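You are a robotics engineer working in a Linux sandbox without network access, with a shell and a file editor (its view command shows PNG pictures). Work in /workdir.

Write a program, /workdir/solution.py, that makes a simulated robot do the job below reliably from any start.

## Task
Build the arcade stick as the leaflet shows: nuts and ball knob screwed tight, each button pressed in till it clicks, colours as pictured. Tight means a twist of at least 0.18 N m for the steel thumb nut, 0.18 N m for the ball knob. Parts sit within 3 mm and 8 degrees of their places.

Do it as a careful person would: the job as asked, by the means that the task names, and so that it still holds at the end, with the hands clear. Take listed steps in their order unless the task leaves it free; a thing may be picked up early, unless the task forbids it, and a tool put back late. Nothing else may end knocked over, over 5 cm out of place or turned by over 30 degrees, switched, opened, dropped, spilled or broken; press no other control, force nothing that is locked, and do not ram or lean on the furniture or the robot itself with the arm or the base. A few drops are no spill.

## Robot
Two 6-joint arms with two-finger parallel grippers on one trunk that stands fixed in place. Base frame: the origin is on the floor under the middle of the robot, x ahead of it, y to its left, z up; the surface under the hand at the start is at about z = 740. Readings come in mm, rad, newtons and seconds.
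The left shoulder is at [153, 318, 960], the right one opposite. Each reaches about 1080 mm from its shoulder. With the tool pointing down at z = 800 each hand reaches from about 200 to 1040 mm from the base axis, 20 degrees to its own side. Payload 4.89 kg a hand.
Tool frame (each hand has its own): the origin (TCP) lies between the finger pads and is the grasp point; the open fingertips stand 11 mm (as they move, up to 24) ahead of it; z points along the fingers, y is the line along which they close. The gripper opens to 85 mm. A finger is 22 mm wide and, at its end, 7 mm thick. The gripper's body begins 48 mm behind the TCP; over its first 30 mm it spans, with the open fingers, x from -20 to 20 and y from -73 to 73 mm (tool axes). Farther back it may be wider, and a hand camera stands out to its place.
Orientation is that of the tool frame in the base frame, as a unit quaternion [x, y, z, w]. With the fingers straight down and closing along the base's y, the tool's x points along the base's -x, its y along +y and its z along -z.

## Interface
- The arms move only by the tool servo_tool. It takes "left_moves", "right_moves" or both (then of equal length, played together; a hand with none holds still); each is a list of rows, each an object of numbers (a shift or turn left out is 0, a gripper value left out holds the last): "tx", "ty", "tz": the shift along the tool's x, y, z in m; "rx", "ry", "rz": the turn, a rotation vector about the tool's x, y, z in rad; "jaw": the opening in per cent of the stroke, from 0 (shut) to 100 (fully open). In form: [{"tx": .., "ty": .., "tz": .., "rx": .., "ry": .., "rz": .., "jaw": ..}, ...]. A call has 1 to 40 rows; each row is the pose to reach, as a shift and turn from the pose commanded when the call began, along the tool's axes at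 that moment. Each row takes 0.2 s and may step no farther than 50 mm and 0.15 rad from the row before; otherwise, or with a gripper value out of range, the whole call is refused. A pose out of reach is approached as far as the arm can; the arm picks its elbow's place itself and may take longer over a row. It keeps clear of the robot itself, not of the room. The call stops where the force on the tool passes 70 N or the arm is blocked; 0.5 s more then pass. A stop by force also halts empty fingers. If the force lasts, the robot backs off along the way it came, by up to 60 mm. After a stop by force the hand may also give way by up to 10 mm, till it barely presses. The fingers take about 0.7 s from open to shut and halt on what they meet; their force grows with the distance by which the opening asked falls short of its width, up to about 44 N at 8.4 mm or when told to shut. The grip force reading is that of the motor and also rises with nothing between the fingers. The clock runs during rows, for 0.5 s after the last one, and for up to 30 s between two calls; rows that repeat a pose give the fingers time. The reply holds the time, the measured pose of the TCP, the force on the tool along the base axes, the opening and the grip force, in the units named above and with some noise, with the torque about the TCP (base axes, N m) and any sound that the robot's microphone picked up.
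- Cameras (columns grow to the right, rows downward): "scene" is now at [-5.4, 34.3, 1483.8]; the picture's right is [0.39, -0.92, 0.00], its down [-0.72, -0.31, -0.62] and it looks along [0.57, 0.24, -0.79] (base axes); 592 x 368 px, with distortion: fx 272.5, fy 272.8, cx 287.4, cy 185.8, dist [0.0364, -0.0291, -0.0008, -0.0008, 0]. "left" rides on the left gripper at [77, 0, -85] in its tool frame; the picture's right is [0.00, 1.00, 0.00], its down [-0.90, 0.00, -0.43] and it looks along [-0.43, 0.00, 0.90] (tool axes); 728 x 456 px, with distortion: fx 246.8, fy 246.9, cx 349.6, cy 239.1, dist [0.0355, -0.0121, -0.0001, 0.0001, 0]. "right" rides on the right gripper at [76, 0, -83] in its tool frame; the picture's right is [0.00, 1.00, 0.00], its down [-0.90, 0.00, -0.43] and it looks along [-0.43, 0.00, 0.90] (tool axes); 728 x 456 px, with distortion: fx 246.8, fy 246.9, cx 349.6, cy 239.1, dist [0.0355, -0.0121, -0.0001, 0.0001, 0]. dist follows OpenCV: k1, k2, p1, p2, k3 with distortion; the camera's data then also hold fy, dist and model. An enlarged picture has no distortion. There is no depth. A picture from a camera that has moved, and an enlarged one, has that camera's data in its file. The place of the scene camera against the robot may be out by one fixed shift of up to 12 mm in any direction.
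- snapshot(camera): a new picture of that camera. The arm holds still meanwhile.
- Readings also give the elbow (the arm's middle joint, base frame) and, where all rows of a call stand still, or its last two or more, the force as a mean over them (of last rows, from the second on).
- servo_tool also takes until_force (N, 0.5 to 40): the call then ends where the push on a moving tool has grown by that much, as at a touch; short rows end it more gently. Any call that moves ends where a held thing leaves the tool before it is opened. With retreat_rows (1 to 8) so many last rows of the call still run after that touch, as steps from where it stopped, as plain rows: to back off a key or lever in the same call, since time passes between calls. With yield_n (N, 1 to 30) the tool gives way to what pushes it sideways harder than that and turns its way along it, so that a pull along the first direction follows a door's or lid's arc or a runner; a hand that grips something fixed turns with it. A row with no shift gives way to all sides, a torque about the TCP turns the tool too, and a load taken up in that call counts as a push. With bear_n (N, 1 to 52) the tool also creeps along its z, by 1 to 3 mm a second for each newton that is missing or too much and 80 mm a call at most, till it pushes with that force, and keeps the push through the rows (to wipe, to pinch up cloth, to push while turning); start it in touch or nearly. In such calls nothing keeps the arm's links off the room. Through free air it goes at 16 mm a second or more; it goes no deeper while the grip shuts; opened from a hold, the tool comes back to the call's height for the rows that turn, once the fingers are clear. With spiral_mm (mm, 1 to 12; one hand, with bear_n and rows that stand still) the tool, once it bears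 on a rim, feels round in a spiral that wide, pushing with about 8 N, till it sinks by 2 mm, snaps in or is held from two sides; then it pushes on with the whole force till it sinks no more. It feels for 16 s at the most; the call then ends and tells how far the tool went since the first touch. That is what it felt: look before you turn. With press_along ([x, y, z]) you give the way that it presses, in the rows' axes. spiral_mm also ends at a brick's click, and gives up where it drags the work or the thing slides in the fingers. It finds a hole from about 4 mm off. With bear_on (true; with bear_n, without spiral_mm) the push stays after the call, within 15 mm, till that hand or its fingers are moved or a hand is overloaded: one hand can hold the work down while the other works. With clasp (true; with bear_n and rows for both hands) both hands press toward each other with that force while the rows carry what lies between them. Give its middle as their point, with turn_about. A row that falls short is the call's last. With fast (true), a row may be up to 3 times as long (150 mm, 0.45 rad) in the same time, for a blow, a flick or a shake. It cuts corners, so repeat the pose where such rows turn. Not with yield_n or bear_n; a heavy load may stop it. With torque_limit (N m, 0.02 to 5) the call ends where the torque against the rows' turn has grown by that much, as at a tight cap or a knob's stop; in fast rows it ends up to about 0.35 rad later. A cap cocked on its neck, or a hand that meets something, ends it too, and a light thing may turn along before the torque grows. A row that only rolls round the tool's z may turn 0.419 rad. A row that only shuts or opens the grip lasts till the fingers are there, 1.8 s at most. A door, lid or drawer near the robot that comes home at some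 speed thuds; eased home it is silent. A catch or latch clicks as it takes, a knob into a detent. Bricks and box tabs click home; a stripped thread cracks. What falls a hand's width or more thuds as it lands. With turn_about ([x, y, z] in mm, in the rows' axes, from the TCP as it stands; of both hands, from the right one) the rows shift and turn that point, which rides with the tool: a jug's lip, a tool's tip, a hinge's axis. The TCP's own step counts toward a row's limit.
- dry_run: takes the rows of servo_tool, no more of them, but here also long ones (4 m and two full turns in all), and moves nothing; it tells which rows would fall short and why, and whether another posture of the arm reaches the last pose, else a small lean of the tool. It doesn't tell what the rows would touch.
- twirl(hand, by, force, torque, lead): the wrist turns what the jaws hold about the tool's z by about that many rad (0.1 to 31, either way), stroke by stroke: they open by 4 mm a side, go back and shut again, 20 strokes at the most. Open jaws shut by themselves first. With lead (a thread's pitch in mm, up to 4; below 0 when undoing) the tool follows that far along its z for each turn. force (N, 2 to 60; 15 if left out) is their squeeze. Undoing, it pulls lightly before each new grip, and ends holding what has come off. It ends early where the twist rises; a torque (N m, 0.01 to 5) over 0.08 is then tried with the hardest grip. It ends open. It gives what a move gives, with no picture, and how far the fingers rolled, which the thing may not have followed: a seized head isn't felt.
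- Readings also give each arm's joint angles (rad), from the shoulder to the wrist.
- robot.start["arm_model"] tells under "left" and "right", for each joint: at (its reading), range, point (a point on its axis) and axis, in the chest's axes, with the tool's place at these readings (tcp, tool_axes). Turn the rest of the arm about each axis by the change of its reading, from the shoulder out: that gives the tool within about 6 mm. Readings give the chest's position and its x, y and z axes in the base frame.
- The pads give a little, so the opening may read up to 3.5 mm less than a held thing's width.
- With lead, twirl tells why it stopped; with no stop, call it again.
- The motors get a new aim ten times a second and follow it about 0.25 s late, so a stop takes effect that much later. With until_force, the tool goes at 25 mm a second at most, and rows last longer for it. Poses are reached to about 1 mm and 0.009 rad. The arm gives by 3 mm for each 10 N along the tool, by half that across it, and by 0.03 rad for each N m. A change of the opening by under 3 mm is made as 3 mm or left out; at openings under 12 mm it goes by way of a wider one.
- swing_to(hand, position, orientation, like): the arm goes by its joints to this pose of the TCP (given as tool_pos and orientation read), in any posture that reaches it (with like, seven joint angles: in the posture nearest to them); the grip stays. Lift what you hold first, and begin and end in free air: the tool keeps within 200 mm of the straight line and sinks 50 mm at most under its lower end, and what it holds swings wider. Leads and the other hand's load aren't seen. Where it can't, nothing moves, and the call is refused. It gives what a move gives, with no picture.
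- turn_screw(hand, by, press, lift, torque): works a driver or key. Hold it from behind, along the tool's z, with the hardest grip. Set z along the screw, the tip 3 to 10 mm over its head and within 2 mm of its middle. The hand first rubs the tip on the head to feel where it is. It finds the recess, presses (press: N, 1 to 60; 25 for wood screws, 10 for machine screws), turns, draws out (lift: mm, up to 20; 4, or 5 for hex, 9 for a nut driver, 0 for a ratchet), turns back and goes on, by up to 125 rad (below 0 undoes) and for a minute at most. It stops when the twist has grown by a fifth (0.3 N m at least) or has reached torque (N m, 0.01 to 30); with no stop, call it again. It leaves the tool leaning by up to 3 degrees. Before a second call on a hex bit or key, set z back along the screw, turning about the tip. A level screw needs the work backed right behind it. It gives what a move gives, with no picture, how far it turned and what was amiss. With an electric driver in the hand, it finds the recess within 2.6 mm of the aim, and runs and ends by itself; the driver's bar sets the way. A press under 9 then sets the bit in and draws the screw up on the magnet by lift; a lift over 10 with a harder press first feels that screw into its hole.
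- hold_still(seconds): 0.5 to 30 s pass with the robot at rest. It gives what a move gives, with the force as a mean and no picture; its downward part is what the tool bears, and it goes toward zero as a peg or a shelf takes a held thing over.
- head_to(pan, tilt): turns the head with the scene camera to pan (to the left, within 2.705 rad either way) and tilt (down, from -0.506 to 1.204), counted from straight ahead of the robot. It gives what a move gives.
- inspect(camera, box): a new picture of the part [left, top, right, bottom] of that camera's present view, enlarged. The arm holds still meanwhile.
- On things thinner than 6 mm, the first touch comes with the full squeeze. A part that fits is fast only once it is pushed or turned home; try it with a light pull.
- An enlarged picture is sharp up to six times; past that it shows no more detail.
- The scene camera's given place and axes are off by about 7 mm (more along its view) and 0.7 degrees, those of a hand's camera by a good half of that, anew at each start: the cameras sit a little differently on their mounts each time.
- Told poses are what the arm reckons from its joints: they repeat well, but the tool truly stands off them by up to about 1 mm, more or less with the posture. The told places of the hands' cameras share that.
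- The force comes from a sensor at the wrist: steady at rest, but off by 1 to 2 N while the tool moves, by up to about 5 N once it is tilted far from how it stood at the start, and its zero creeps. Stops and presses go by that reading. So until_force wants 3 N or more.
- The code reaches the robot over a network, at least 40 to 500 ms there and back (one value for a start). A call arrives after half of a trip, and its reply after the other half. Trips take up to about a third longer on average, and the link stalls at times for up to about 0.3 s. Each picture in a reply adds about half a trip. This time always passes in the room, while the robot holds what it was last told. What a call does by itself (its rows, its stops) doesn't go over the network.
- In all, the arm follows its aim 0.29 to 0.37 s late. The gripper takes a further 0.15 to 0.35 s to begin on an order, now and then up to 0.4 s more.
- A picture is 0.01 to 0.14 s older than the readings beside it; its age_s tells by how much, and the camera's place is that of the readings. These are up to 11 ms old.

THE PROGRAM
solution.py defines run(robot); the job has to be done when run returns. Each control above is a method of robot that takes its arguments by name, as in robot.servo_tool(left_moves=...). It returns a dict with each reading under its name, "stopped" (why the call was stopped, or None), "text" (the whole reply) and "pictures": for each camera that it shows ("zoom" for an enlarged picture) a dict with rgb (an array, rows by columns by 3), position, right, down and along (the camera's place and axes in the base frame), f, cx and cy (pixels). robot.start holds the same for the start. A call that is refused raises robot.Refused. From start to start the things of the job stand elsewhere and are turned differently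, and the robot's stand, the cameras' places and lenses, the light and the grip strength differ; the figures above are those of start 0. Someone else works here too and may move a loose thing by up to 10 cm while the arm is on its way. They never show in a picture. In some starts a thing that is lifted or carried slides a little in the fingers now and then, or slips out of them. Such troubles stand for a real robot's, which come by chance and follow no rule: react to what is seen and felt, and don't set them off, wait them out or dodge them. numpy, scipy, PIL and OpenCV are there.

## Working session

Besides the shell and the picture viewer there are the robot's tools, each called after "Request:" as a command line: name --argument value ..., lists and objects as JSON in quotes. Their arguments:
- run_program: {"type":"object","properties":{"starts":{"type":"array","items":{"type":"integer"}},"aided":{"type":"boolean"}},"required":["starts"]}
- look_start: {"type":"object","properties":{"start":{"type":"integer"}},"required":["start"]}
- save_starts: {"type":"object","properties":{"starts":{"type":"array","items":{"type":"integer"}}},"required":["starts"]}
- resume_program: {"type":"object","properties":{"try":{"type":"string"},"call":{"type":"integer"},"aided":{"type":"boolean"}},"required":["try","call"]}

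Start 0 reads:
clock: 0.0
left_tool_pos: [483.8, 627.3, 1021.3]
left_orientation: [0.0, 1.0, 0.0, 0.0]
left_wrist_force: [0.0, 0.0, 0.0]
left_ft_torque: [0.0, 0.0, 0.0]
left_grip_width: 85.1
left_finger_force: 0.0
left_joint angles: [-0.744, -0.047, 0.0, 1.932, 1.885, 1.571, -0.744]
left_elbow: [49.9, 401.0, 1384.8]
right_tool_pos: [560.9, -1.5, 1050.2]
right_orientation: [0.0, 1.0, 0.0, 0.001]
right_wrist_force: [0.0, 0.0, 0.0]
right_ft_torque: [0.0, 0.0, 0.0]
right_grip_width: 85.1
right_finger_force: 0.1
right_joint angles: [0.489, 0.365, 0.0, 1.372, 1.738, 1.571, 0.489]
right_elbow: [190.8, -342.1, 1357.1]
chest position: [0.1, 0.2, 960.0]
chest axes: [[1.0, 0.0, 0.0], [0.0, 1.0, 0.0], [0.0, 0.0, 1.0]]
head pan, tilt: [0.401, 0.906]
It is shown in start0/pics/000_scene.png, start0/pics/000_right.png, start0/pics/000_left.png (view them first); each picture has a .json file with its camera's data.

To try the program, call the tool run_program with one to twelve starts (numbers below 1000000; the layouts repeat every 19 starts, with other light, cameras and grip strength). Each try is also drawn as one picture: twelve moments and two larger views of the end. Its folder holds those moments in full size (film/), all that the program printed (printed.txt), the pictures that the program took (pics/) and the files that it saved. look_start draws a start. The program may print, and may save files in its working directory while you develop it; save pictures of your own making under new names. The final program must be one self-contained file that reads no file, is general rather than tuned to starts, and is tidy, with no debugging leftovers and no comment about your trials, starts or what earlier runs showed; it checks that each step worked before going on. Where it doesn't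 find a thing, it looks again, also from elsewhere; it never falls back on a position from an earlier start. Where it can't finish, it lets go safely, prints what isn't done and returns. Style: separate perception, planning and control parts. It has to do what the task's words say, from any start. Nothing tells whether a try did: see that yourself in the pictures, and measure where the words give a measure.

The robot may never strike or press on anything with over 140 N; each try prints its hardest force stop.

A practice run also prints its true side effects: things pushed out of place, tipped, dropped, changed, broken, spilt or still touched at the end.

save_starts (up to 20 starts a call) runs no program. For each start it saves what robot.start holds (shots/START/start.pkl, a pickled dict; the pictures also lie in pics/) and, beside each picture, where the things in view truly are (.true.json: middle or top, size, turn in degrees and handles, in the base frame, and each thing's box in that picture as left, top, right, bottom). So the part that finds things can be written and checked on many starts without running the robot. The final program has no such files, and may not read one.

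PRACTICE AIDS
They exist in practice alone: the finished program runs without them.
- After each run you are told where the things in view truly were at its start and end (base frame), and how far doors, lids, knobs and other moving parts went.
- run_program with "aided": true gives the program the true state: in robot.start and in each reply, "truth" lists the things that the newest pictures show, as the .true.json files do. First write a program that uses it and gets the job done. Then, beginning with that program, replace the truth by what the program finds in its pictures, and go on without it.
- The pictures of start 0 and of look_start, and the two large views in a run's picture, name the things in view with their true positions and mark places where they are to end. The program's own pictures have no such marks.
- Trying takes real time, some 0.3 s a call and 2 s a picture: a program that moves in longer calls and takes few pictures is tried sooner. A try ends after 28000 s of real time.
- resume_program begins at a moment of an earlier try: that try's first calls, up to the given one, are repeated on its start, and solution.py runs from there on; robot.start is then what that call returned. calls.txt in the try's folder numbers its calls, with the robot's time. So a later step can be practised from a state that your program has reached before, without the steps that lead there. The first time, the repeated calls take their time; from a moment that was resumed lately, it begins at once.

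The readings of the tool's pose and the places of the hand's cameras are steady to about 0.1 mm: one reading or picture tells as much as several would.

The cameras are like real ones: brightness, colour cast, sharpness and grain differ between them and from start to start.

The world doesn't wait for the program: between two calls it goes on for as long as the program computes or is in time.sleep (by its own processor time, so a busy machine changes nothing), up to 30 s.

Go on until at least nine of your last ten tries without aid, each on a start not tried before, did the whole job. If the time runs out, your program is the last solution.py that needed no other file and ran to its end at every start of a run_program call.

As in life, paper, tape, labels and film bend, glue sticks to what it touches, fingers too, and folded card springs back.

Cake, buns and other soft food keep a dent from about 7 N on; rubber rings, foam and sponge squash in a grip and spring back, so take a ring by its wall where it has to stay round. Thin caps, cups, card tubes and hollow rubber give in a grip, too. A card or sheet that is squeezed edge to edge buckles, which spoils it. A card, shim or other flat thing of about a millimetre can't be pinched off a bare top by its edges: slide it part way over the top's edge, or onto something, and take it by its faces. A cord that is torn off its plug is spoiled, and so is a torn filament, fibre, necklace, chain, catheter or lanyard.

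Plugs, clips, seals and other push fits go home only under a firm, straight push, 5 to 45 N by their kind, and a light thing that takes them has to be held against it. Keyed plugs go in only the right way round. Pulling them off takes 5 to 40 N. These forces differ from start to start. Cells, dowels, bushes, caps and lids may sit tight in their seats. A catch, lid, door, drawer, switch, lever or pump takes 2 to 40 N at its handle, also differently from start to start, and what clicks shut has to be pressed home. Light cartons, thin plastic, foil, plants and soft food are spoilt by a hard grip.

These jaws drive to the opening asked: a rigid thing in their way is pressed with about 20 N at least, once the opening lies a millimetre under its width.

```bash
cd /workdir; ls -laR . | head -50; cat start0/pics/*.json; nproc; free -g; python3 -V
```

```text
.:
total 16
drwxr-xr-x  4 agent agent 4096 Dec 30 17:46 .
drwxr-xr-x 22 root  root  4096 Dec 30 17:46 ..
drwxr-xr-x  2 agent agent 4096 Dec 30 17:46 pics
drwxr-xr-x  3 agent agent 4096 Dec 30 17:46 start0

./pics:
total 8
drwxr-xr-x 2 agent agent 4096 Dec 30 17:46 .
drwxr-xr-x 4 agent agent 4096 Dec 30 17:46 ..

./start0:
total 12
drwxr-xr-x 3 agent agent 4096 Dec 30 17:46 .
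drwxr-xr-x 4 agent agent 4096 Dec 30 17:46 ..
drwxr-xr-x 2 agent agent 4096 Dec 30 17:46 pics

./start0/pics:
total 1168
drwxr-xr-x 2 agent agent   4096 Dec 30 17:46 .
drwxr-xr-x 3 agent agent   4096 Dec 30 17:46 ..
-rw-r--r-- 1 agent agent    274 Jan  1  1970 000_left.json
-rw-r--r-- 1 agent agent 443314 Jan  1  1970 000_left.png
-rw-r--r-- 1 agent agent    268 Jan  1  1970 000_right.json
-rw-r--r-- 1 agent agent 403889 Jan  1  1970 000_right.png
-rw-r--r-- 1 agent agent    273 Jan  1  1970 000_scene.json
-rw-r--r-- 1 agent agent 321644 Jan  1  1970 000_scene.png
{"position": [406.9, 627.8, 1105.0], "right": [0.0009, 1.0, -0.0018], "down": [0.9029, -0.0001, 0.4297], "along": [0.4297, -0.0021, -0.9029], "f": 246.8, "cx": 349.6, "cy": 239.1, "fy": 246.9, "dist": [0.0355, -0.0121, -0.0001, 0.0001, 0], "model": "radial", "age_s": 0.056}{"position": [484.5, -2.2, 1132.2], "right": [0.0001, 1.0, -0.0003], "down": [0.9023, -0.0, 0.431], "along": [0.431, -0.0004, -0.9023], "f": 246.8, "cx": 349.6, "cy": 239.1, "fy": 246.9, "dist": [0.0355, -0.0121, -0.0001, 0.0001, 0], "model": "radial", "age_s": 0.024}{"position": [-5.4, 34.3, 1483.8], "right": [0.3914, -0.9202, 0.0], "down": [-0.7242, -0.3081, -0.6169], "along": [0.5677, 0.2415, -0.787], "f": 272.5, "cx": 287.4, "cy": 185.8, "fy": 272.8, "dist": [0.0364, -0.0291, -0.0008, -0.0008, 0], "model": "radial", "age_s": 0.054}2
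               total        used        free      shared  buff/cache   available
Mem:               3           0           3           0           0           3
Swap:              0           0           0
Python 3.13.15
```

View /workdir/start0/pics/000_scene.png

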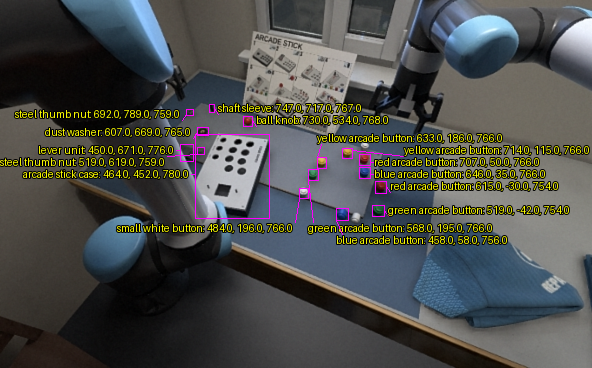

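View /workdir/start0/pics/000_right.png

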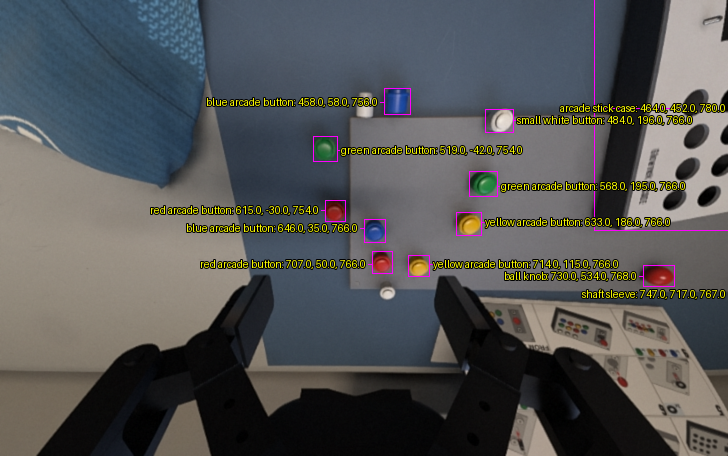

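View /workdir/start0/pics/000_left.png

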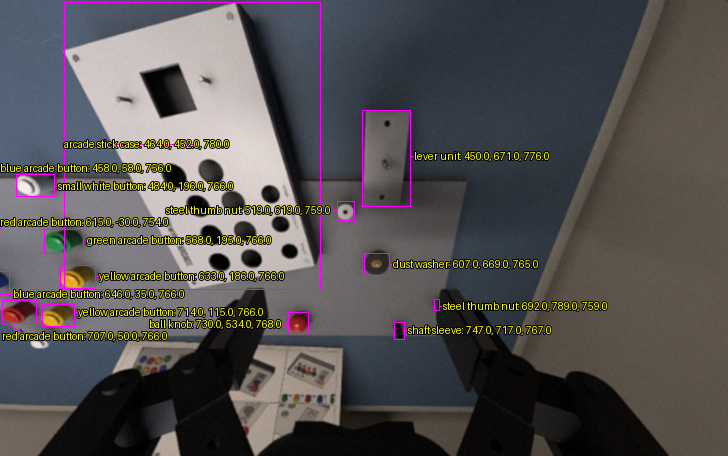

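Request:
save_starts --starts '[0,1,2,3,4,5,6,7,8,9,10,11,12,13,14,15,16,17,18]'

```text
shots/0: start.pkl, pics/000_scene.true.json, pics/000_right.true.json, pics/000_left.true.json
shots/1: start.pkl, pics/000_scene.true.json, pics/000_right.true.json, pics/000_left.true.json
shots/2: start.pkl, pics/000_scene.true.json, pics/000_right.true.json, pics/000_left.true.json
shots/3: start.pkl, pics/000_scene.true.json, pics/000_right.true.json, pics/000_left.true.json
shots/4: start.pkl, pics/000_scene.true.json, pics/000_right.true.json, pics/000_left.true.json
shots/5: start.pkl, pics/000_scene.true.json, pics/000_right.true.json, pics/000_left.true.json
shots/6: start.pkl, pics/000_scene.true.json, pics/000_right.true.json, pics/000_left.true.json
shots/7: start.pkl, pics/000_scene.true.json, pics/000_right.true.json, pics/000_left.true.json
shots/8: start.pkl, pics/000_scene.true.json, pics/000_right.true.json, pics/000_left.true.json
shots/9: start.pkl, pics/000_scene.true.json, pics/000_right.true.json, pics/000_left.true.json
shots/10: start.pkl, pics/000_scene.true.json, pics/000_right.true.json, pics/000_left.true.json
shots/11: start.pkl, pics/000_scene.true.json, pics/000_right.true.json, pics/000_left.true.json
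shots/12: start.pkl, pics/000_scene.true.json, pics/000_right.true.json, pics/000_left.true.json
shots/13: start.pkl, pics/000_scene.true.json, pics/000_right.true.json, pics/000_left.true.json
shots/14: start.pkl, pics/000_scene.true.json, pics/000_right.true.json, pics/000_left.true.json
shots/15: start.pkl, pics/000_scene.true.json, pics/000_right.true.json, pics/000_left.true.json
shots/16: start.pkl, pics/000_scene.true.json, pics/000_right.true.json, pics/000_left.true.json
shots/17: start.pkl, pics/000_scene.true.json, pics/000_right.true.json, pics/000_left.true.json
shots/18: start.pkl, pics/000_scene.true.json, pics/000_right.true.json, pics/000_left.true.json
```

```bash
cd /workdir; ls shots shots/0 shots/0/pics; cat shots/0/pics/*scene.true.json; python3 -c "
import pickle
d=pickle.load(open('shots/0/start.pkl','rb'))
for k,v in d.items():
    if k!='pictures': print(k,repr(v))
for k,v in d['pictures'].items(): print(k,{a:(b if a!='rgb' else b.shape) for a,b in v.items()})
"; pip list 2>/dev/null
```

```text
shots:
0
1
10
11
12
13
14
15
16
17
18
2
3
4
5
6
7
8
9

shots/0:
pics
start.pkl

shots/0/pics:
000_left.json
000_left.png
000_left.true.json
000_right.json
000_right.png
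000_right.true.json
000_scene.json
000_scene.png
000_scene.true.json
{"time_s": 0.0, "things": [{"name": "arcade stick case", "centre": [464.0, 452.0, 780.0], "size": [300.0, 192.0, 66.0], "yaw": 12.0, "tilt": 3, "foot_top_z": [739.0, 822.0], "box": [195, 134, 269, 218]}, {"name": "lever unit", "centre": [450.0, 671.0, 776.0], "size": [54.0, 120.0, 72.0], "yaw": 89.0, "tilt": 0, "foot_top_z": [740.0, 812.0], "box": [180, 144, 193, 161]}, {"name": "shaft sleeve", "centre": [747.0, 717.0, 767.0], "size": [15.0, 14.0, 30.0], "yaw": 20.0, "tilt": 0, "foot_top_z": [752.0, 781.0], "box": [209, 104, 214, 112]}, {"name": "dust washer", "centre": [607.0, 669.0, 765.0], "size": [40.0, 40.0, 3.0], "yaw": -90.0, "tilt": 0, "foot_top_z": [764.0, 767.0], "box": [197, 127, 208, 135]}, {"name": "steel thumb nut", "centre": [692.0, 789.0, 759.0], "size": [26.0, 26.0, 15.0], "yaw": -143.0, "tilt": 0, "foot_top_z": [752.0, 767.0], "box": [186, 109, 193, 115]}, {"name": "steel thumb nut", "centre": [519.0, 619.0, 759.0], "size": [26.0, 26.0, 15.0], "yaw": 94.0, "tilt": 0, "foot_top_z": [752.0, 767.0], "box": [197, 147, 204, 154]}, {"name": "ball knob", "centre": [730.0, 534.0, 768.0], "size": [35.0, 35.0, 32.0], "yaw": 36.0, "tilt": 0, "foot_top_z": [752.0, 784.0], "box": [243, 116, 252, 126]}, {"name": "blue arcade button", "centre": [646.0, 35.0, 766.0], "size": [33.0, 33.0, 29.0], "yaw": 79.0, "tilt": 0, "foot_top_z": [752.0, 781.0], "box": [359, 167, 370, 178]}, {"name": "red arcade button", "centre": [615.0, -30.0, 754.0], "size": [33.0, 33.0, 29.0], "yaw": -8.0, "tilt": 0, "foot_top_z": [740.0, 769.0], "box": [375, 181, 386, 193]}, {"name": "yellow arcade button", "centre": [633.0, 186.0, 766.0], "size": [33.0, 33.0, 29.0], "yaw": 159.0, "tilt": 0, "foot_top_z": [752.0, 781.0], "box":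 [317, 157, 326, 168]}, {"name": "green arcade button", "centre": [568.0, 195.0, 766.0], "size": [33.0, 33.0, 29.0], "yaw": 117.0, "tilt": 0, "foot_top_z": [752.0, 781.0], "box": [308, 169, 318, 180]}, {"name": "green arcade button", "centre": [519.0, -42.0, 754.0], "size": [33.0, 33.0, 29.0], "yaw": -141.0, "tilt": 0, "foot_top_z": [740.0, 769.0], "box": [372, 205, 384, 216]}, {"name": "yellow arcade button", "centre": [714.0, 115.0, 766.0], "size": [33.0, 33.0, 29.0], "yaw": -11.0, "tilt": 0, "foot_top_z": [752.0, 781.0], "box": [342, 148, 352, 158]}, {"name": "red arcade button", "centre": [707.0, 50.0, 766.0], "size": [33.0, 33.0, 29.0], "yaw": 140.0, "tilt": 0, "foot_top_z": [752.0, 781.0], "box": [359, 154, 370, 165]}, {"name": "blue arcade button", "centre": [458.0, 58.0, 756.0], "size": [33.0, 33.0, 29.0], "yaw": -54.0, "tilt": 84, "foot_top_z": [736.0, 777.0], "box": [336, 208, 348, 220]}, {"name": "small white button", "centre": [484.0, 196.0, 766.0], "size": [27.0, 27.0, 29.0], "yaw": -96.0, "tilt": 0, "foot_top_z": [752.0, 781.0], "box": [299, 188, 308, 198]}]}stopped None
text 'clock: 0.0\nleft_tool_pos: [483.8, 627.3, 1021.3]\nleft_orientation: [0.0, 1.0, 0.0, 0.0]\nleft_wrist_force: [0.0, 0.0, 0.0]\nleft_ft_torque: [0.0, 0.0, 0.0]\nleft_grip_width: 85.1\nleft_finger_force: 0.0\nleft_joint angles: [-0.744, -0.047, 0.0, 1.932, 1.885, 1.571, -0.744]\nleft_elbow: [49.9, 401.0, 1384.8]\nright_tool_pos: [560.9, -1.5, 1050.2]\nright_orientation: [0.0, 1.0, 0.0, 0.001]\nright_wrist_force: [0.0, 0.0, 0.0]\nright_ft_torque: [0.0, 0.0, 0.0]\nright_grip_width: 85.1\nright_finger_force: 0.1\nright_joint angles: [0.489, 0.365, 0.0, 1.372, 1.738, 1.571, 0.489]\nright_elbow: [190.8, -342.1, 1357.1]\nchest position: [0.1, 0.2, 960.0]\nchest axes: [[1.0, 0.0, 0.0], [0.0, 1.0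, 0.0], [0.0, 0.0, 1.0]]\nhead pan, tilt: [0.401, 0.906]'
clock 0.0
left_tool_pos [483.8, 627.3, 1021.3]
left_orientation [0.0, 1.0, 0.0, 0.0]
left_wrist_force [0.0, 0.0, 0.0]
left_ft_torque [0.0, 0.0, 0.0]
left_grip_width 85.1
left_finger_force 0.0
left_joint angles [-0.744, -0.047, 0.0, 1.932, 1.885, 1.571, -0.744]
left_elbow [49.9, 401.0, 1384.8]
right_tool_pos [560.9, -1.5, 1050.2]
right_orientation [0.0, 1.0, 0.0, 0.001]
right_wrist_force [0.0, 0.0, 0.0]
right_ft_torque [0.0, 0.0, 0.0]
right_grip_width 85.1
right_finger_force 0.1
right_joint angles [0.489, 0.365, 0.0, 1.372, 1.738, 1.571, 0.489]
right_elbow [190.8, -342.1, 1357.1]
chest position [0.1, 0.2, 960.0]
chest axes [[1.0, 0.0, 0.0], [0.0, 1.0, 0.0], [0.0, 0.0, 1.0]]
head pan, tilt [0.401, 0.906]
arm_model {'left': {'at': [-0.74334, -0.048, 0.0, 1.9326, 1.88426, 1.57045, -0.74351], 'range': [[-2.96706, 2.96706], [-1.65806, 1.95477], [0.0, 0.0], [0.03491, 2.86234], [-1.15192, 4.76475], [-2.96706, 2.96706], [-3.05433, 3.05433]], 'point': [[60.0, 420.0, 0.0], [153.4, 318.4, 0.0], [153.4, 318.4, 0.0], [49.7, 401.1, 424.5], [324.2, 653.4, 303.5], [410.2, 559.9, 303.5], [483.8, 627.5, 203.4]], 'axis': [[0.0, 0.0, -1.0], [-0.6768, 0.7362, 0.0], [0.0, 0.0, 0.0], [-0.6768, 0.7362, 0.0], [0.6768, -0.7362, 0.0], [0.7362, 0.6768, -0.0004], [0.0001, 0.0005, 1.0]], 'slides': [False, False, False, False, False, False, False], 'tcp': [483.8, 627.4, 61.4], 'tool_axes': [[-1.0, 0.0002, 0.0001], [0.0002, 1.0, -0.0005], [-0.0001, -0.0005, -1.0]]}, 'right': {'at': [0.48956, 0.36547, 0.0, 1.37148, 1.73852, 1.5708, 0.48922], 'range': [[-2.96706, 2.96706], [-1.65806, 1.95477], [0.0, 0.0], [0.03491, 2.86234], [-1.15192, 4.76475], [-2.96706, 2.96706], [-3.05433, 3.05433]], 'point': [[60.0, -420.0, 0.0], [-4.9, -298.2, 0.0], [-4.9, -298.2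, 0.0], [190.8, -342.4, 396.9], [532.0, -160.6, 332.1], [472.3, -48.5, 332.1], [560.6, -1.5, 232.2]], 'axis': [[0.0, 0.0, 1.0], [-0.4702, 0.8826, 0.0], [0.0, 0.0, 0.0], [-0.4702, 0.8826, 0.0], [0.4702, -0.8826, 0.0], [-0.8826, -0.4702, -0.0015], [0.0014, 0.0007, -1.0]], 'slides': [False, False, False, False, False, False, False], 'tcp': [560.8, -1.4, 90.2], 'tool_axes': [[-1.0, -0.0004, -0.0014], [-0.0004, 1.0, 0.0007], [0.0014, 0.0007, -1.0]]}}
scene {'position': array([  -5.4,   34.3, 1483.8]), 'right': array([ 0.3914, -0.9202,  0.    ]), 'down': array([-0.7242, -0.3081, -0.6169]), 'along': array([ 0.5677,  0.2415, -0.787 ]), 'f': 272.5, 'cx': 287.4, 'cy': 185.8, 'fy': 272.8, 'dist': array([ 0.0364, -0.0291, -0.0008, -0.0008,  0.    ]), 'model': 'radial', 'age_s': 0.054, 'rgb': (368, 592, 3)}
right {'position': array([ 484.5,   -2.2, 1132.2]), 'right': array([ 1.e-04,  1.e+00, -3.e-04]), 'down': array([ 0.9023, -0.    ,  0.431 ]), 'along': array([ 4.310e-01, -4.000e-04, -9.023e-01]), 'f': 246.8, 'cx': 349.6, 'cy': 239.1, 'fy': 246.9, 'dist': array([ 0.0355, -0.0121, -0.0001,  0.0001,  0.    ]), 'model': 'radial', 'age_s': 0.024, 'rgb': (456, 728, 3)}
left {'position': array([ 406.9,  627.8, 1105. ]), 'right': array([ 9.0e-04,  1.0e+00, -1.8e-03]), 'down': array([ 9.029e-01, -1.000e-04,  4.297e-01]), 'along': array([ 0.4297, -0.0021, -0.9029]), 'f': 246.8, 'cx': 349.6, 'cy': 239.1, 'fy': 246.9, 'dist': array([ 0.0355, -0.0121, -0.0001,  0.0001,  0.    ]), 'model': 'radial', 'age_s': 0.056, 'rgb': (456, 728, 3)}
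```

```bash
cd /workdir; mkdir -p tmp; cat > tools_truth.py <<'E'
import json,glob
def things(s):
    out=[]
    for c in ['scene','left','right']:
        for t in json.load(open(f'/workdir/shots/{s}/pics/000_{c}.true.json'))['things']:
            if not any(o['name']==t['name'] and o['centre']==t['centre'] for o in out): out.append(t)
    return out
if __name__=='__main__':
    import pickle
    for s in range(19):
        d=pickle.load(open(f'/workdir/shots/{s}/start.pkl','rb'))
        print('==',s,d['left_tool_pos'],d['right_tool_pos'],d['head pan, tilt'],d['chest position'])
        for t in things(s):
            print('  ',t['name'][:14],[int(x) for x in t['centre']],int(t['yaw']),t['tilt'], t['size'] if 'case' in t['name'] or 'lever' in t['name'] else '', {k:v for k,v in t.items() if k not in('name','centre','yaw','tilt','size','box','foot_top_z')} or '',end=';')
        print()
E
python3 tools_truth.py | sed 's/   / /g'
python3 -c "
from PIL import Image
for k in range(4):
    im=Image.new('RGB',(592*2,368*3))
    for i in range(6):
        s=k*6+i
        if s<19: im.paste(Image.open(f'shots/{s}/pics/000_scene.png'),(592*(i%2),368*(i//2)))
    im.save(f'tmp/m{k}.png')
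"
```

```text
== 0 [483.8, 627.3, 1021.3] [560.9, -1.5, 1050.2] [0.401, 0.906] [0.1, 0.2, 960.0]
 arcade stick c [464, 452, 780] 12 3 [300.0, 192.0, 66.0] ; lever unit [450, 671, 776] 89 0 [54.0, 120.0, 72.0] ; shaft sleeve [747, 717, 767] 20 0  ; dust washer [607, 669, 765] -90 0  ; steel thumb nu [692, 789, 759] -143 0  ; steel thumb nu [519, 619, 759] 94 0  ; ball knob [730, 534, 768] 36 0  ; blue arcade bu [646, 35, 766] 79 0  ; red arcade but [615, -30, 754] -8 0  ; yellow arcade  [633, 186, 766] 159 0  ; green arcade b [568, 195, 766] 117 0  ; green arcade b [519, -42, 754] -141 0  ; yellow arcade  [714, 115, 766] -11 0  ; red arcade but [707, 50, 766] 140 0  ; blue arcade bu [458, 58, 756] -54 84  ; small white bu [484, 196, 766] -96 0  ;
== 1 [583.1, 468.3, 1083.2] [560.3, -23.3, 1049.6] [0.34, 0.845] [-0.1, -0.0, 960.1]
 arcade stick c [574, 374, 782] 23 2 [300.0, 192.0, 66.0] ; lever unit [774, 690, 788] -60 0 [54.0, 120.0, 72.0] ; shaft sleeve [544, 571, 767] -97 0  ; dust washer [671, 619, 765] -90 0  ; steel thumb nu [555, 664, 759] -51 0  ; steel thumb nu [510, 614, 747] 69 0  ; ball knob [662, 788, 756] -155 0  ; blue arcade bu [614, 120, 766] 167 0  ; red arcade but [834, -80, 754] 60 0  ; yellow arcade  [787, 168, 766] -59 0  ; green arcade b [506, -60, 754] -95 0  ; green arcade b [788, 247, 766] 42 0  ; yellow arcade  [590, -87, 754] 86 0  ; red arcade but [681, 157, 766] -47 0  ; blue arcade bu [509, 6, 756] -77 84  ; small white bu [834, 69, 766] -110 0  ;
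== 2 [480.3, 505.6, 1019.1] [554.7, 77.5, 1040.0] [0.485, 0.881] [0.1, -0.0, 959.9]
 arcade stick c [611, 394, 785] -90 0 [300.0, 192.0, 66.0] ; lever unit [753, 716, 788] 4 0 [54.0, 120.0, 72.0] ; shaft sleeve [633, 804, 755] 82 0  ; dust washer [621, 669, 765] -90 0  ; steel thumb nu [480, 533, 752] -57 55  ; steel thumb nu [583, 773, 759] -99 0  ; ball knob [498, 729, 768] 37 0  ; blue arcade bu [594, 69, 766] 165 0  ; red arcade but [451, 319, 754] -10 0  ; yellow arcade  [740, -40, 754] 6 0  ; green arcade b [519, 104, 766] -119 0  ; green arcade b [731, 516, 766] -159 0  ; yellow arcade  [468, 121, 754] -17 0  ; red arcade but [528, 213, 766] -88 0  ; blue arcade bu [474, -17, 754] 129 0  ; small white bu [586, 180, 766] -95 0  ;
== 3 [445.5, 588.2, 1045.9] [560.6, 2.7, 1019.2] [0.363, 0.829] [-0.0, 0.1, 960.3]
 arcade stick c [571, 387, 782] 9 2 [300.0, 192.0, 66.0] ; lever unit [745, 657, 788] -156 0 [54.0, 120.0, 72.0] ; shaft sleeve [527, 603, 755] -116 0  ; dust washer [671, 669, 765] -90 0  ; steel thumb nu [745, 822, 747] 113 0  ; steel thumb nu [525, 702, 747] -145 0  ; ball knob [618, 543, 768] -99 0  ; blue arcade bu [711, 97, 766] -104 0  ; red arcade but [593, 65, 766] 173 0  ; yellow arcade  [869, 108, 754] 55 0  ; green arcade b [660, -37, 754] 155 0  ; green arcade b [776, 161, 766] 106 0  ; yellow arcade  [526, 219, 754] -108 0  ; red arcade but [816, -56, 754] -19 0  ; blue arcade bu [776, 57, 766] 24 0  ; small white bu [794, 489, 766] 84 0  ;
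== 4 [461.3, 481.0, 1100.9] [473.1, 31.6, 1097.4] [0.559, 0.876] [-0.0, 0.1, 959.9]
 arcade stick c [561, 494, 785] -90 0 [300.0, 192.0, 66.0] ; lever unit [631, 699, 788] -90 0 [54.0, 120.0, 72.0] ; shaft sleeve [397, 737, 755] -7 0  ; dust washer [571, 769, 765] -90 0  ; steel thumb nu [493, 787, 759] 103 0  ; steel thumb nu [411, 516, 747] -128 0  ; ball knob [688, 568, 768] 66 0  ; blue arcade bu [714, 142, 766] 5 0  ; red arcade but [418, 453, 754] -87 0  ; yellow arcade  [444, 325, 766] -169 0  ; green arcade b [733, 210, 766] 140 0  ; green arcade b [425, 251, 754] -62 0  ; yellow arcade  [602, 270, 766] -45 0  ; red arcade but [492, 243, 766] -168 0  ; blue arcade bu [421, 86, 754] 84 0  ; small white bu [472, 153, 766] 116 0  ;
== 5 [510.6, 575.1, 1011.7] [560.7, 4.7, 1072.9] [0.333, 0.918] [0.1, -0.0, 959.9]
 arcade stick c [459, 297, 782] -97 3 [300.0, 192.0, 66.0] ; lever unit [631, 499, 788] -90 0 [54.0, 120.0, 72.0] ; shaft sleeve [656, 725, 755] -55 0  ; dust washer [571, 569, 765] -90 0  ; steel thumb nu [541, 708, 747] 112 0  ; steel thumb nu [670, 576, 759] 59 0  ; ball knob [715, 714, 756] -129 0  ; blue arcade bu [396, -87, 754] 94 0  ; red arcade but [474, 22, 766] 147 0  ; yellow arcade  [648, 37, 766] -153 0  ; green arcade b [457, 99, 766] -111 0  ; green arcade b [717, 47, 766] 121 0  ; yellow arcade  [643, -22, 766] -87 0  ; red arcade but [634, 102, 766] -23 0  ; blue arcade bu [589, -142, 754] -14 0  ; small white bu [558, 24, 766] -93 0  ;
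== 6 [463.7, 415.3, 1074.2] [472.5, 41.6, 1078.0] [0.358, 0.817] [0.2, -0.0, 959.9]
 arcade stick c [579, 401, 780] 163 3 [300.0, 192.0, 66.0] ; lever unit [823, 394, 788] 9 0 [54.0, 120.0, 72.0] ; shaft sleeve [665, 585, 767] -79 0  ; dust washer [721, 669, 765] -90 0  ; steel thumb nu [835, 723, 759] -114 0  ; steel thumb nu [656, 623, 759] -82 0  ; ball knob [716, 827, 756] -24 0  ; blue arcade bu [851, 80, 766] 28 0  ; red arcade but [662, 63, 766] 77 0  ; yellow arcade  [567, 164, 756] -98 84  ; green arcade b [823, 201, 766] -101 0  ; green arcade b [629, 159, 766] -67 0  ; yellow arcade  [789, -44, 754] -14 0  ; red arcade but [678, -4, 766] 92 0  ; blue arcade bu [751, 75, 766] 97 0  ; small white bu [575, 40, 753] 78 84  ;
== 7 [447.4, 427.1, 1104.6] [472.4, -42.4, 1116.9] [0.48, 0.867] [-0.1, 0.0, 960.1]
 arcade stick c [611, 394, 785] -90 0 [300.0, 192.0, 66.0] ; lever unit [765, 684, 788] 167 0 [54.0, 120.0, 72.0] ; shaft sleeve [638, 727, 767] 96 0  ; dust washer [621, 669, 765] -90 0  ; steel thumb nu [738, 476, 759] -65 0  ; steel thumb nu [470, 539, 747] -51 0  ; ball knob [469, 722, 756] -157 0  ; blue arcade bu [789, 101, 766] -111 0  ; red arcade but [431, 69, 754] 4 180  ; yellow arcade  [700, 30, 766] -70 0  ; green arcade b [674, 191, 766] -33 0  ; green arcade b [595, 57, 766] -116 0  ; yellow arcade  [515, 205, 766] 142 0  ; red arcade but [456, 132, 754] -24 0  ; blue arcade bu [496, -40, 756] 0 84  ; small white bu [769, 3, 766] -21 0  ;
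== 8 [548.2, 496.7, 1033.4] [550.3, -101.9, 1103.2] [0.328, 0.77] [-0.0, 0.1, 959.9]
 arcade stick c [761, 344, 785] -90 0 [300.0, 192.0, 66.0] ; lever unit [930, 604, 788] -95 0 [54.0, 120.0, 72.0] ; shaft sleeve [889, 761, 755] 75 0  ; dust washer [771, 619, 765] -90 0  ; steel thumb nu [873, 728, 759] -117 0  ; steel thumb nu [898, 419, 759] 125 0  ; ball knob [777, 806, 756] -74 142  ; blue arcade bu [617, 91, 754] -119 0  ; red arcade but [910, 45, 766] 151 0  ; yellow arcade  [671, 122, 766] -176 0  ; green arcade b [867, -37, 766] -80 0  ; green arcade b [612, 331, 756] -88 84  ; yellow arcade  [748, -79, 754] -61 0  ; red arcade but [698, 170, 766] -91 0  ; blue arcade bu [616, 261, 759] -112 45  ; small white bu [781, 179, 766] 175 0  ;
== 9 [459.0, 501.6, 1061.9] [560.7, 5.9, 1031.5] [0.473, 0.803] [-0.1, -0.0, 960.1]
 arcade stick c [711, 394, 785] -90 0 [300.0, 192.0, 66.0] ; lever unit [564, 371, 776] 8 0 [54.0, 120.0, 72.0] ; shaft sleeve [634, 630, 767] -119 0  ; dust washer [721, 669, 765] -90 0  ; steel thumb nu [876, 736, 759] -95 0  ; steel thumb nu [554, 712, 747] 92 0  ; ball knob [826, 700, 768] -2 0  ; blue arcade bu [568, 185, 754] -29 0  ; red arcade but [569, -3, 756] 57 84  ; yellow arcade  [554, 52, 754] -19 0  ; green arcade b [757, -27, 754] -3 0  ; green arcade b [841, 310, 766] -15 0  ; yellow arcade  [618, 115, 766] 2 0  ; red arcade but [817, 33, 766] 60 0  ; blue arcade bu [907, 39, 754] -24 0  ; small white bu [727, 122, 766] 120 0  ;
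== 10 [499.0, 534.9, 1088.6] [473.8, -21.6, 1110.6] [0.358, 0.82] [-0.0, 0.0, 960.0]
 arcade stick c [625, 457, 782] -48 3 [300.0, 192.0, 66.0] ; lever unit [807, 895, 776] -105 0 [54.0, 120.0, 72.0] ; shaft sleeve [918, 746, 767] 38 0  ; dust washer [771, 719, 765] -90 0  ; steel thumb nu [894, 601, 759] 175 0  ; steel thumb nu [926, 837, 759] 169 0  ; ball knob [594, 667, 756] 98 0  ; blue arcade bu [616, 139, 759] -148 45  ; red arcade but [942, 27, 754] -78 0  ; yellow arcade  [626, 65, 754] -59 0  ; green arcade b [887, 329, 766] 60 0  ; green arcade b [678, 241, 766] 61 0  ; yellow arcade  [749, 206, 766] 21 0  ; red arcade but [613, 240, 754] 44 0  ; blue arcade bu [893, 389, 766] -57 0  ; small white bu [933, 194, 766] 44 0  ;
== 11 [496.8, 576.7, 1023.9] [560.6, 14.0, 1060.7] [0.506, 0.848] [-0.1, -0.1, 960.0]
 arcade stick c [661, 444, 785] -90 0 [300.0, 192.0, 66.0] ; lever unit [555, 713, 788] 101 0 [54.0, 120.0, 72.0] ; shaft sleeve [732, 810, 767] -19 0  ; dust washer [671, 719, 765] -90 0  ; steel thumb nu [515, 640, 747] -43 0  ; steel thumb nu [566, 804, 759] -61 0  ; ball knob [590, 898, 756] -48 163  ; blue arcade bu [858, 95, 754] -51 0  ; red arcade but [746, 177, 766] 101 0  ; yellow arcade  [745, 5, 754] -173 0  ; green arcade b [524, 278, 754] 98 0  ; green arcade b [522, 389, 759] 127 24  ; yellow arcade  [509, 132, 756] 80 84  ; red arcade but [675, 98, 766] -90 0  ; blue arcade bu [621, 240, 766] 49 0  ; small white bu [685, 204, 766] 165 0  ;
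== 12 [575.3, 458.3, 1026.6] [557.1, -64.5, 1054.3] [0.353, 0.815] [-0.1, 0.1, 960.0]
 arcade stick c [649, 345, 781] 29 3 [300.0, 192.0, 66.0] ; lever unit [902, 776, 776] -167 0 [54.0, 120.0, 72.0] ; shaft sleeve [843, 634, 767] 1 0  ; dust washer [771, 619, 765] -90 0  ; steel thumb nu [680, 560, 759] -22 0  ; steel thumb nu [898, 519, 759] -127 0  ; ball knob [642, 571, 768] -109 0  ; blue arcade bu [802, -73, 754] 84 0  ; red arcade but [601, 136, 754] 38 0  ; yellow arcade  [700, 27, 766] 146 0  ; green arcade b [839, 6, 766] -166 0  ; green arcade b [958, 26, 754] 95 0  ; yellow arcade  [890, 279, 766] -19 0  ; red arcade but [784, 146, 766] -55 0  ; blue arcade bu [619, -2, 756] 125 84  ; small white bu [696, 159, 766] -169 0  ;
== 13 [420.2, 553.0, 1069.9] [560.4, -8.8, 1032.2] [0.435, 0.819] [0.1, 0.1, 960.0]
 arcade stick c [711, 344, 785] -90 0 [300.0, 192.0, 66.0] ; lever unit [617, 646, 788] 179 0 [54.0, 120.0, 72.0] ; shaft sleeve [815, 683, 767] -71 0  ; dust washer [721, 619, 765] -90 0  ; steel thumb nu [813, 640, 759] 114 0  ; steel thumb nu [752, 754, 752] 34 54  ; ball knob [864, 585, 768] -92 0  ; blue arcade bu [815, -2, 766] -174 0  ; red arcade but [568, 304, 754] -103 0  ; yellow arcade  [836, 285, 766] 83 0  ; green arcade b [597, -97, 754] -170 0  ; green arcade b [600, 27, 766] -180 0  ; yellow arcade  [843, 403, 766] -147 0  ; red arcade but [876, 33, 766] 92 0  ; blue arcade bu [687, -88, 754] -47 0  ; small white bu [847, 95, 766] 154 0  ;
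== 14 [525.9, 526.7, 1055.8] [558.5, -54.6, 1077.2] [0.225, 0.922] [-0.2, -0.1, 960.0]
 arcade stick c [509, 312, 782] -32 3 [300.0, 192.0, 66.0] ; lever unit [681, 499, 788] -90 0 [54.0, 120.0, 72.0] ; shaft sleeve [669, 684, 767] 51 0  ; dust washer [621, 569, 765] -90 0  ; steel thumb nu [780, 651, 759] 123 0  ; steel thumb nu [748, 576, 759] 13 0  ; ball knob [377, 520, 756] -167 0  ; blue arcade bu [459, -12, 756] -66 84  ; red arcade but [649, -156, 754] 162 0  ; yellow arcade  [466, -78, 754] -107 0  ; green arcade b [459, 93, 756] -103 84  ; green arcade b [653, 67, 766] 75 0  ; yellow arcade  [821, -53, 754] 81 0  ; red arcade but [627, -82, 766] 137 0  ; blue arcade bu [788, -102, 766] -161 0  ; small white bu [728, 363, 766] 178 0  ;
== 15 [631.5, 420.2, 1107.0] [554.3, -84.2, 1089.1] [0.539, 0.665] [-0.1, -0.1, 959.9]
 arcade stick c [542, 405, 779] 176 3 [300.0, 192.0, 66.0] ; lever unit [563, 590, 782] -126 21 [54.0, 120.0, 72.0] ; shaft sleeve [843, 689, 767] 93 0  ; dust washer [721, 569, 765] -90 0  ; steel thumb nu [842, 350, 759] -97 0  ; steel thumb nu [719, 394, 759] -63 0  ; ball knob [721, 711, 756] 169 0  ; blue arcade bu [687, 186, 766] 20 0  ; red arcade but [692, 80, 766] -88 0  ; yellow arcade  [874, -136, 754] -86 0  ; green arcade b [649, -155, 754] -35 0  ; green arcade b [827, 120, 766] -35 0  ; yellow arcade  [576, -45, 754] -14 0  ; red arcade but [555, 64, 754] 164 0  ; blue arcade bu [566, 128, 759] -141 45  ; small white bu [541, 220, 754] -151 0  ;
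== 16 [502.1, 394.5, 1110.9] [559.6, -30.7, 1057.5] [0.312, 0.792] [0.2, -0.0, 960.0]
 arcade stick c [653, 338, 781] 167 2 [300.0, 192.0, 66.0] ; lever unit [746, 735, 776] 3 0 [54.0, 120.0, 72.0] ; shaft sleeve [822, 713, 755] -65 0  ; dust washer [771, 569, 765] -90 0  ; steel thumb nu [703, 616, 759] -125 0  ; steel thumb nu [648, 506, 759] -129 0  ; ball knob [876, 627, 768] -25 0  ; blue arcade bu [696, 175, 766] 28 0  ; red arcade but [973, -11, 754] -77 0  ; yellow arcade  [837, -130, 754] -5 0  ; green arcade b [624, -41, 754] 35 0  ; green arcade b [858, 28, 766] 33 0  ; yellow arcade  [897, 290, 766] -177 0  ; red arcade but [807, 90, 766] 155 0  ; blue arcade bu [877, -72, 766] 111 0  ; small white bu [693, -25, 766] -60 0  ;
== 17 [404.2, 534.1, 1039.3] [473.1, 36.1, 1088.1] [0.384, 0.824] [-0.0, 0.1, 960.0]
 arcade stick c [524, 411, 781] -99 5 [300.0, 192.0, 66.0] ; lever unit [788, 825, 776] -9 0 [54.0, 120.0, 72.0] ; shaft sleeve [703, 781, 767] -179 0  ; dust washer [671, 669, 765] -90 0  ; steel thumb nu [823, 737, 759] 37 0  ; steel thumb nu [724, 527, 759] -177 0  ; ball knob [588, 843, 756] 172 116  ; blue arcade bu [492, 81, 754] 73 0  ; red arcade but [755, 465, 766] -20 0  ; yellow arcade  [707, 177, 766] -111 0  ; green arcade b [685, 288, 766] -137 0  ; green arcade b [523, -5, 754] 126 0  ; yellow arcade  [638, 152, 766] -111 0  ; red arcade but [865, 39, 754] -38 0  ; blue arcade bu [800, -21, 754] -116 0  ; small white bu [567, 52, 766] 166 0  ;
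== 18 [408.2, 570.8, 1052.4] [469.3, 70.7, 1089.1] [0.536, 0.841] [0.0, 0.1, 960.0]
 arcade stick c [589, 505, 782] -177 1 [300.0, 192.0, 66.0] ; lever unit [731, 699, 788] -90 0 [54.0, 120.0, 72.0] ; shaft sleeve [778, 826, 767] -19 0  ; dust washer [671, 769, 765] -90 0  ; steel thumb nu [528, 731, 747] 18 0  ; steel thumb nu [662, 838, 759] -30 0  ; ball knob [509, 635, 756] 119 0  ; blue arcade bu [549, 123, 766] 8 0  ; red arcade but [686, 61, 754] -103 0  ; yellow arcade  [571, 305, 766] -47 0  ; green arcade b [610, 49, 754] -4 0  ; green arcade b [791, 59, 754] -89 0  ; yellow arcade  [701, 251, 766] -176 0  ; red arcade but [509, 136, 754] -111 0  ; blue arcade bu [728, 177, 766] 15 0  ; small white bu [524, 239, 754] -138 0  ;
```

View /workdir/tmp/m0.png

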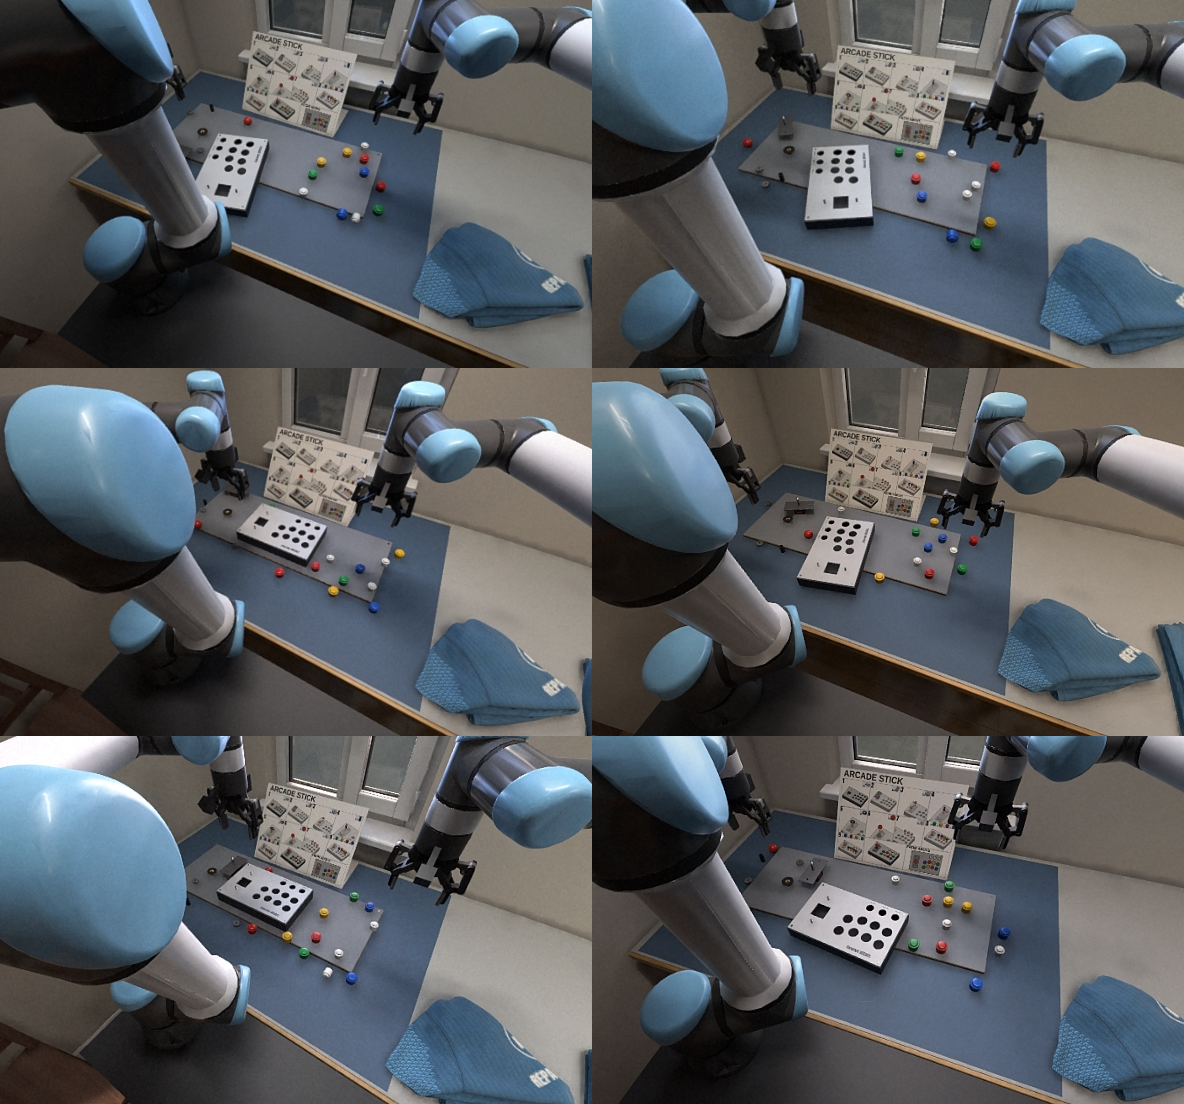

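View /workdir/tmp/m1.png

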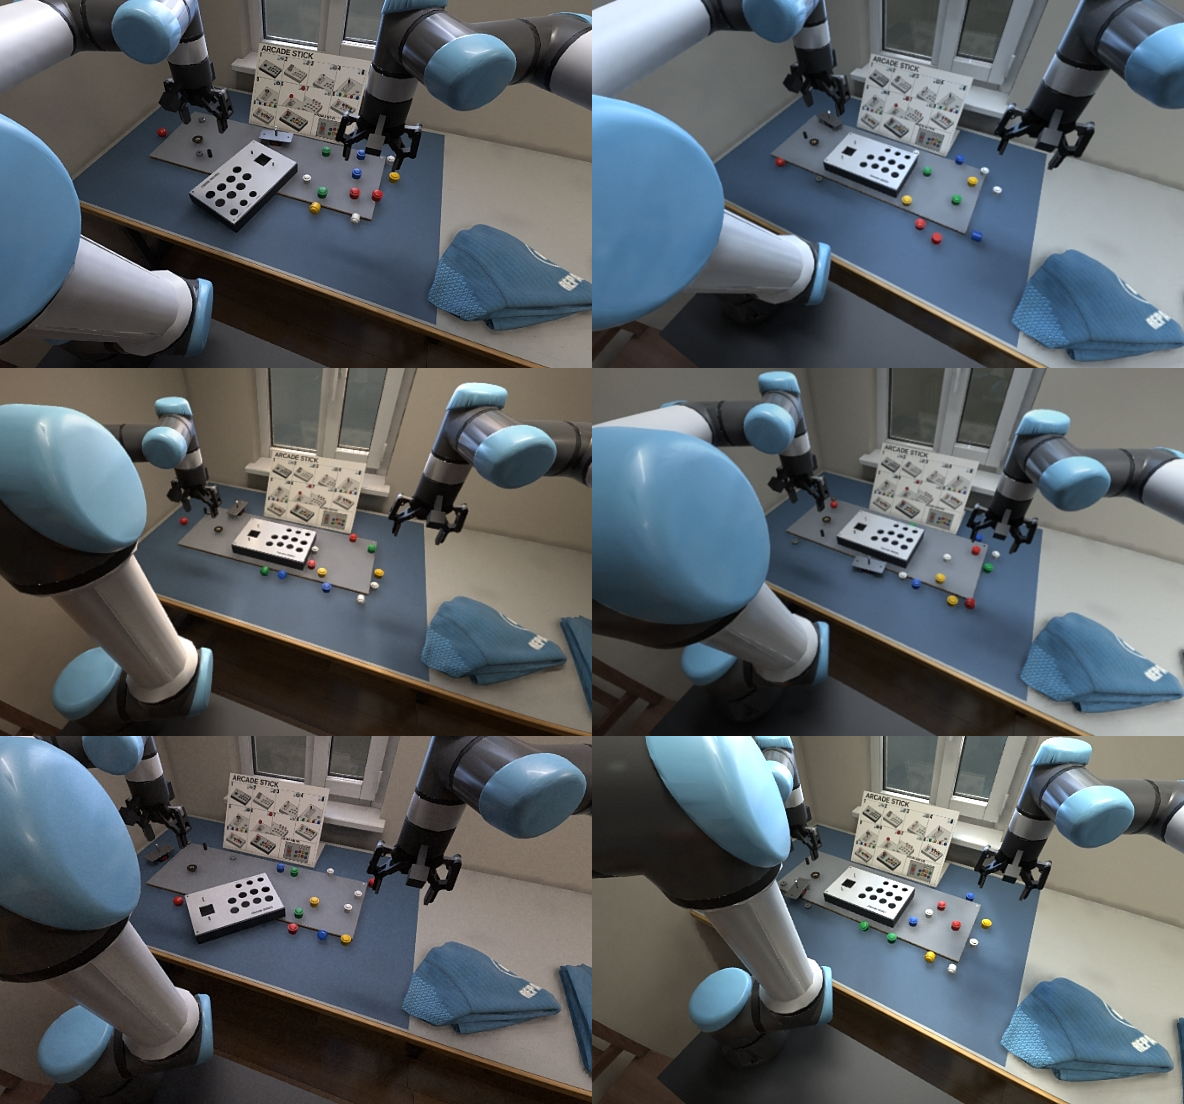

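View /workdir/tmp/m2.png

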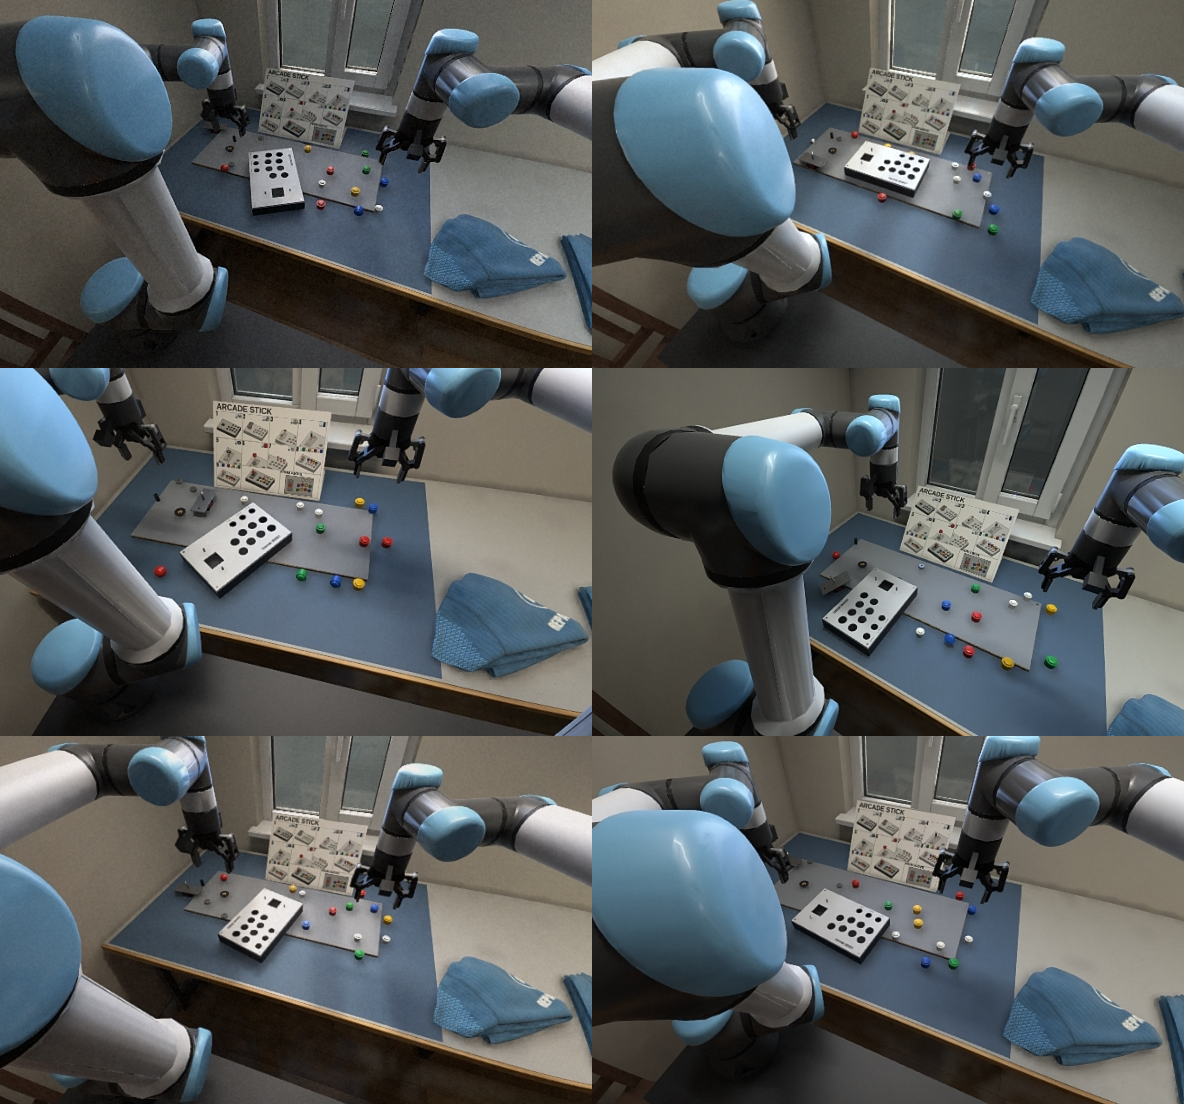

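```bash
cd /workdir; cat > solution.py <<'E'
import numpy as np, cv2, pickle
from scipy.spatial.transform import Rotation as Rot
def run(robot):
    print(robot.start.keys())
    print(robot.start.get('truth'))
    r=robot.inspect(camera='scene', box=[235,25,360,135])
    print(r['text'])
    print({k:v for k,v in r['pictures']['zoom'].items() if k!='rgb'}, r['pictures']['zoom']['rgb'].shape)
    # left hand looks at leaflet
    R=Rot.from_quat([0,1,0,0])
    Rt=Rot.from_euler('y',-35,degrees=True)*R
    r=robot.swing_to(hand='left',position=[640,310,1000],orientation=list(Rt.as_quat()))
    print(r['text']); print(r['pictures'].keys())
    r=robot.snapshot(camera='left')
    print(r['text'])
    for box in ([180,100,520,320],[180,100,350,210],[350,100,520,210],[180,200,350,310],[350,200,520,310]):
        r=robot.inspect(camera='left', box=box)
        print({k:v for k,v in r['pictures']['zoom'].items() if k!='rgb'}, r['pictures']['zoom']['rgb'].shape)
    r=robot.servo_tool(left_moves=[{'tz':-0.01}])
    print(r['text']); print(r['pictures'].keys())
E
```

```text
(no output)
```

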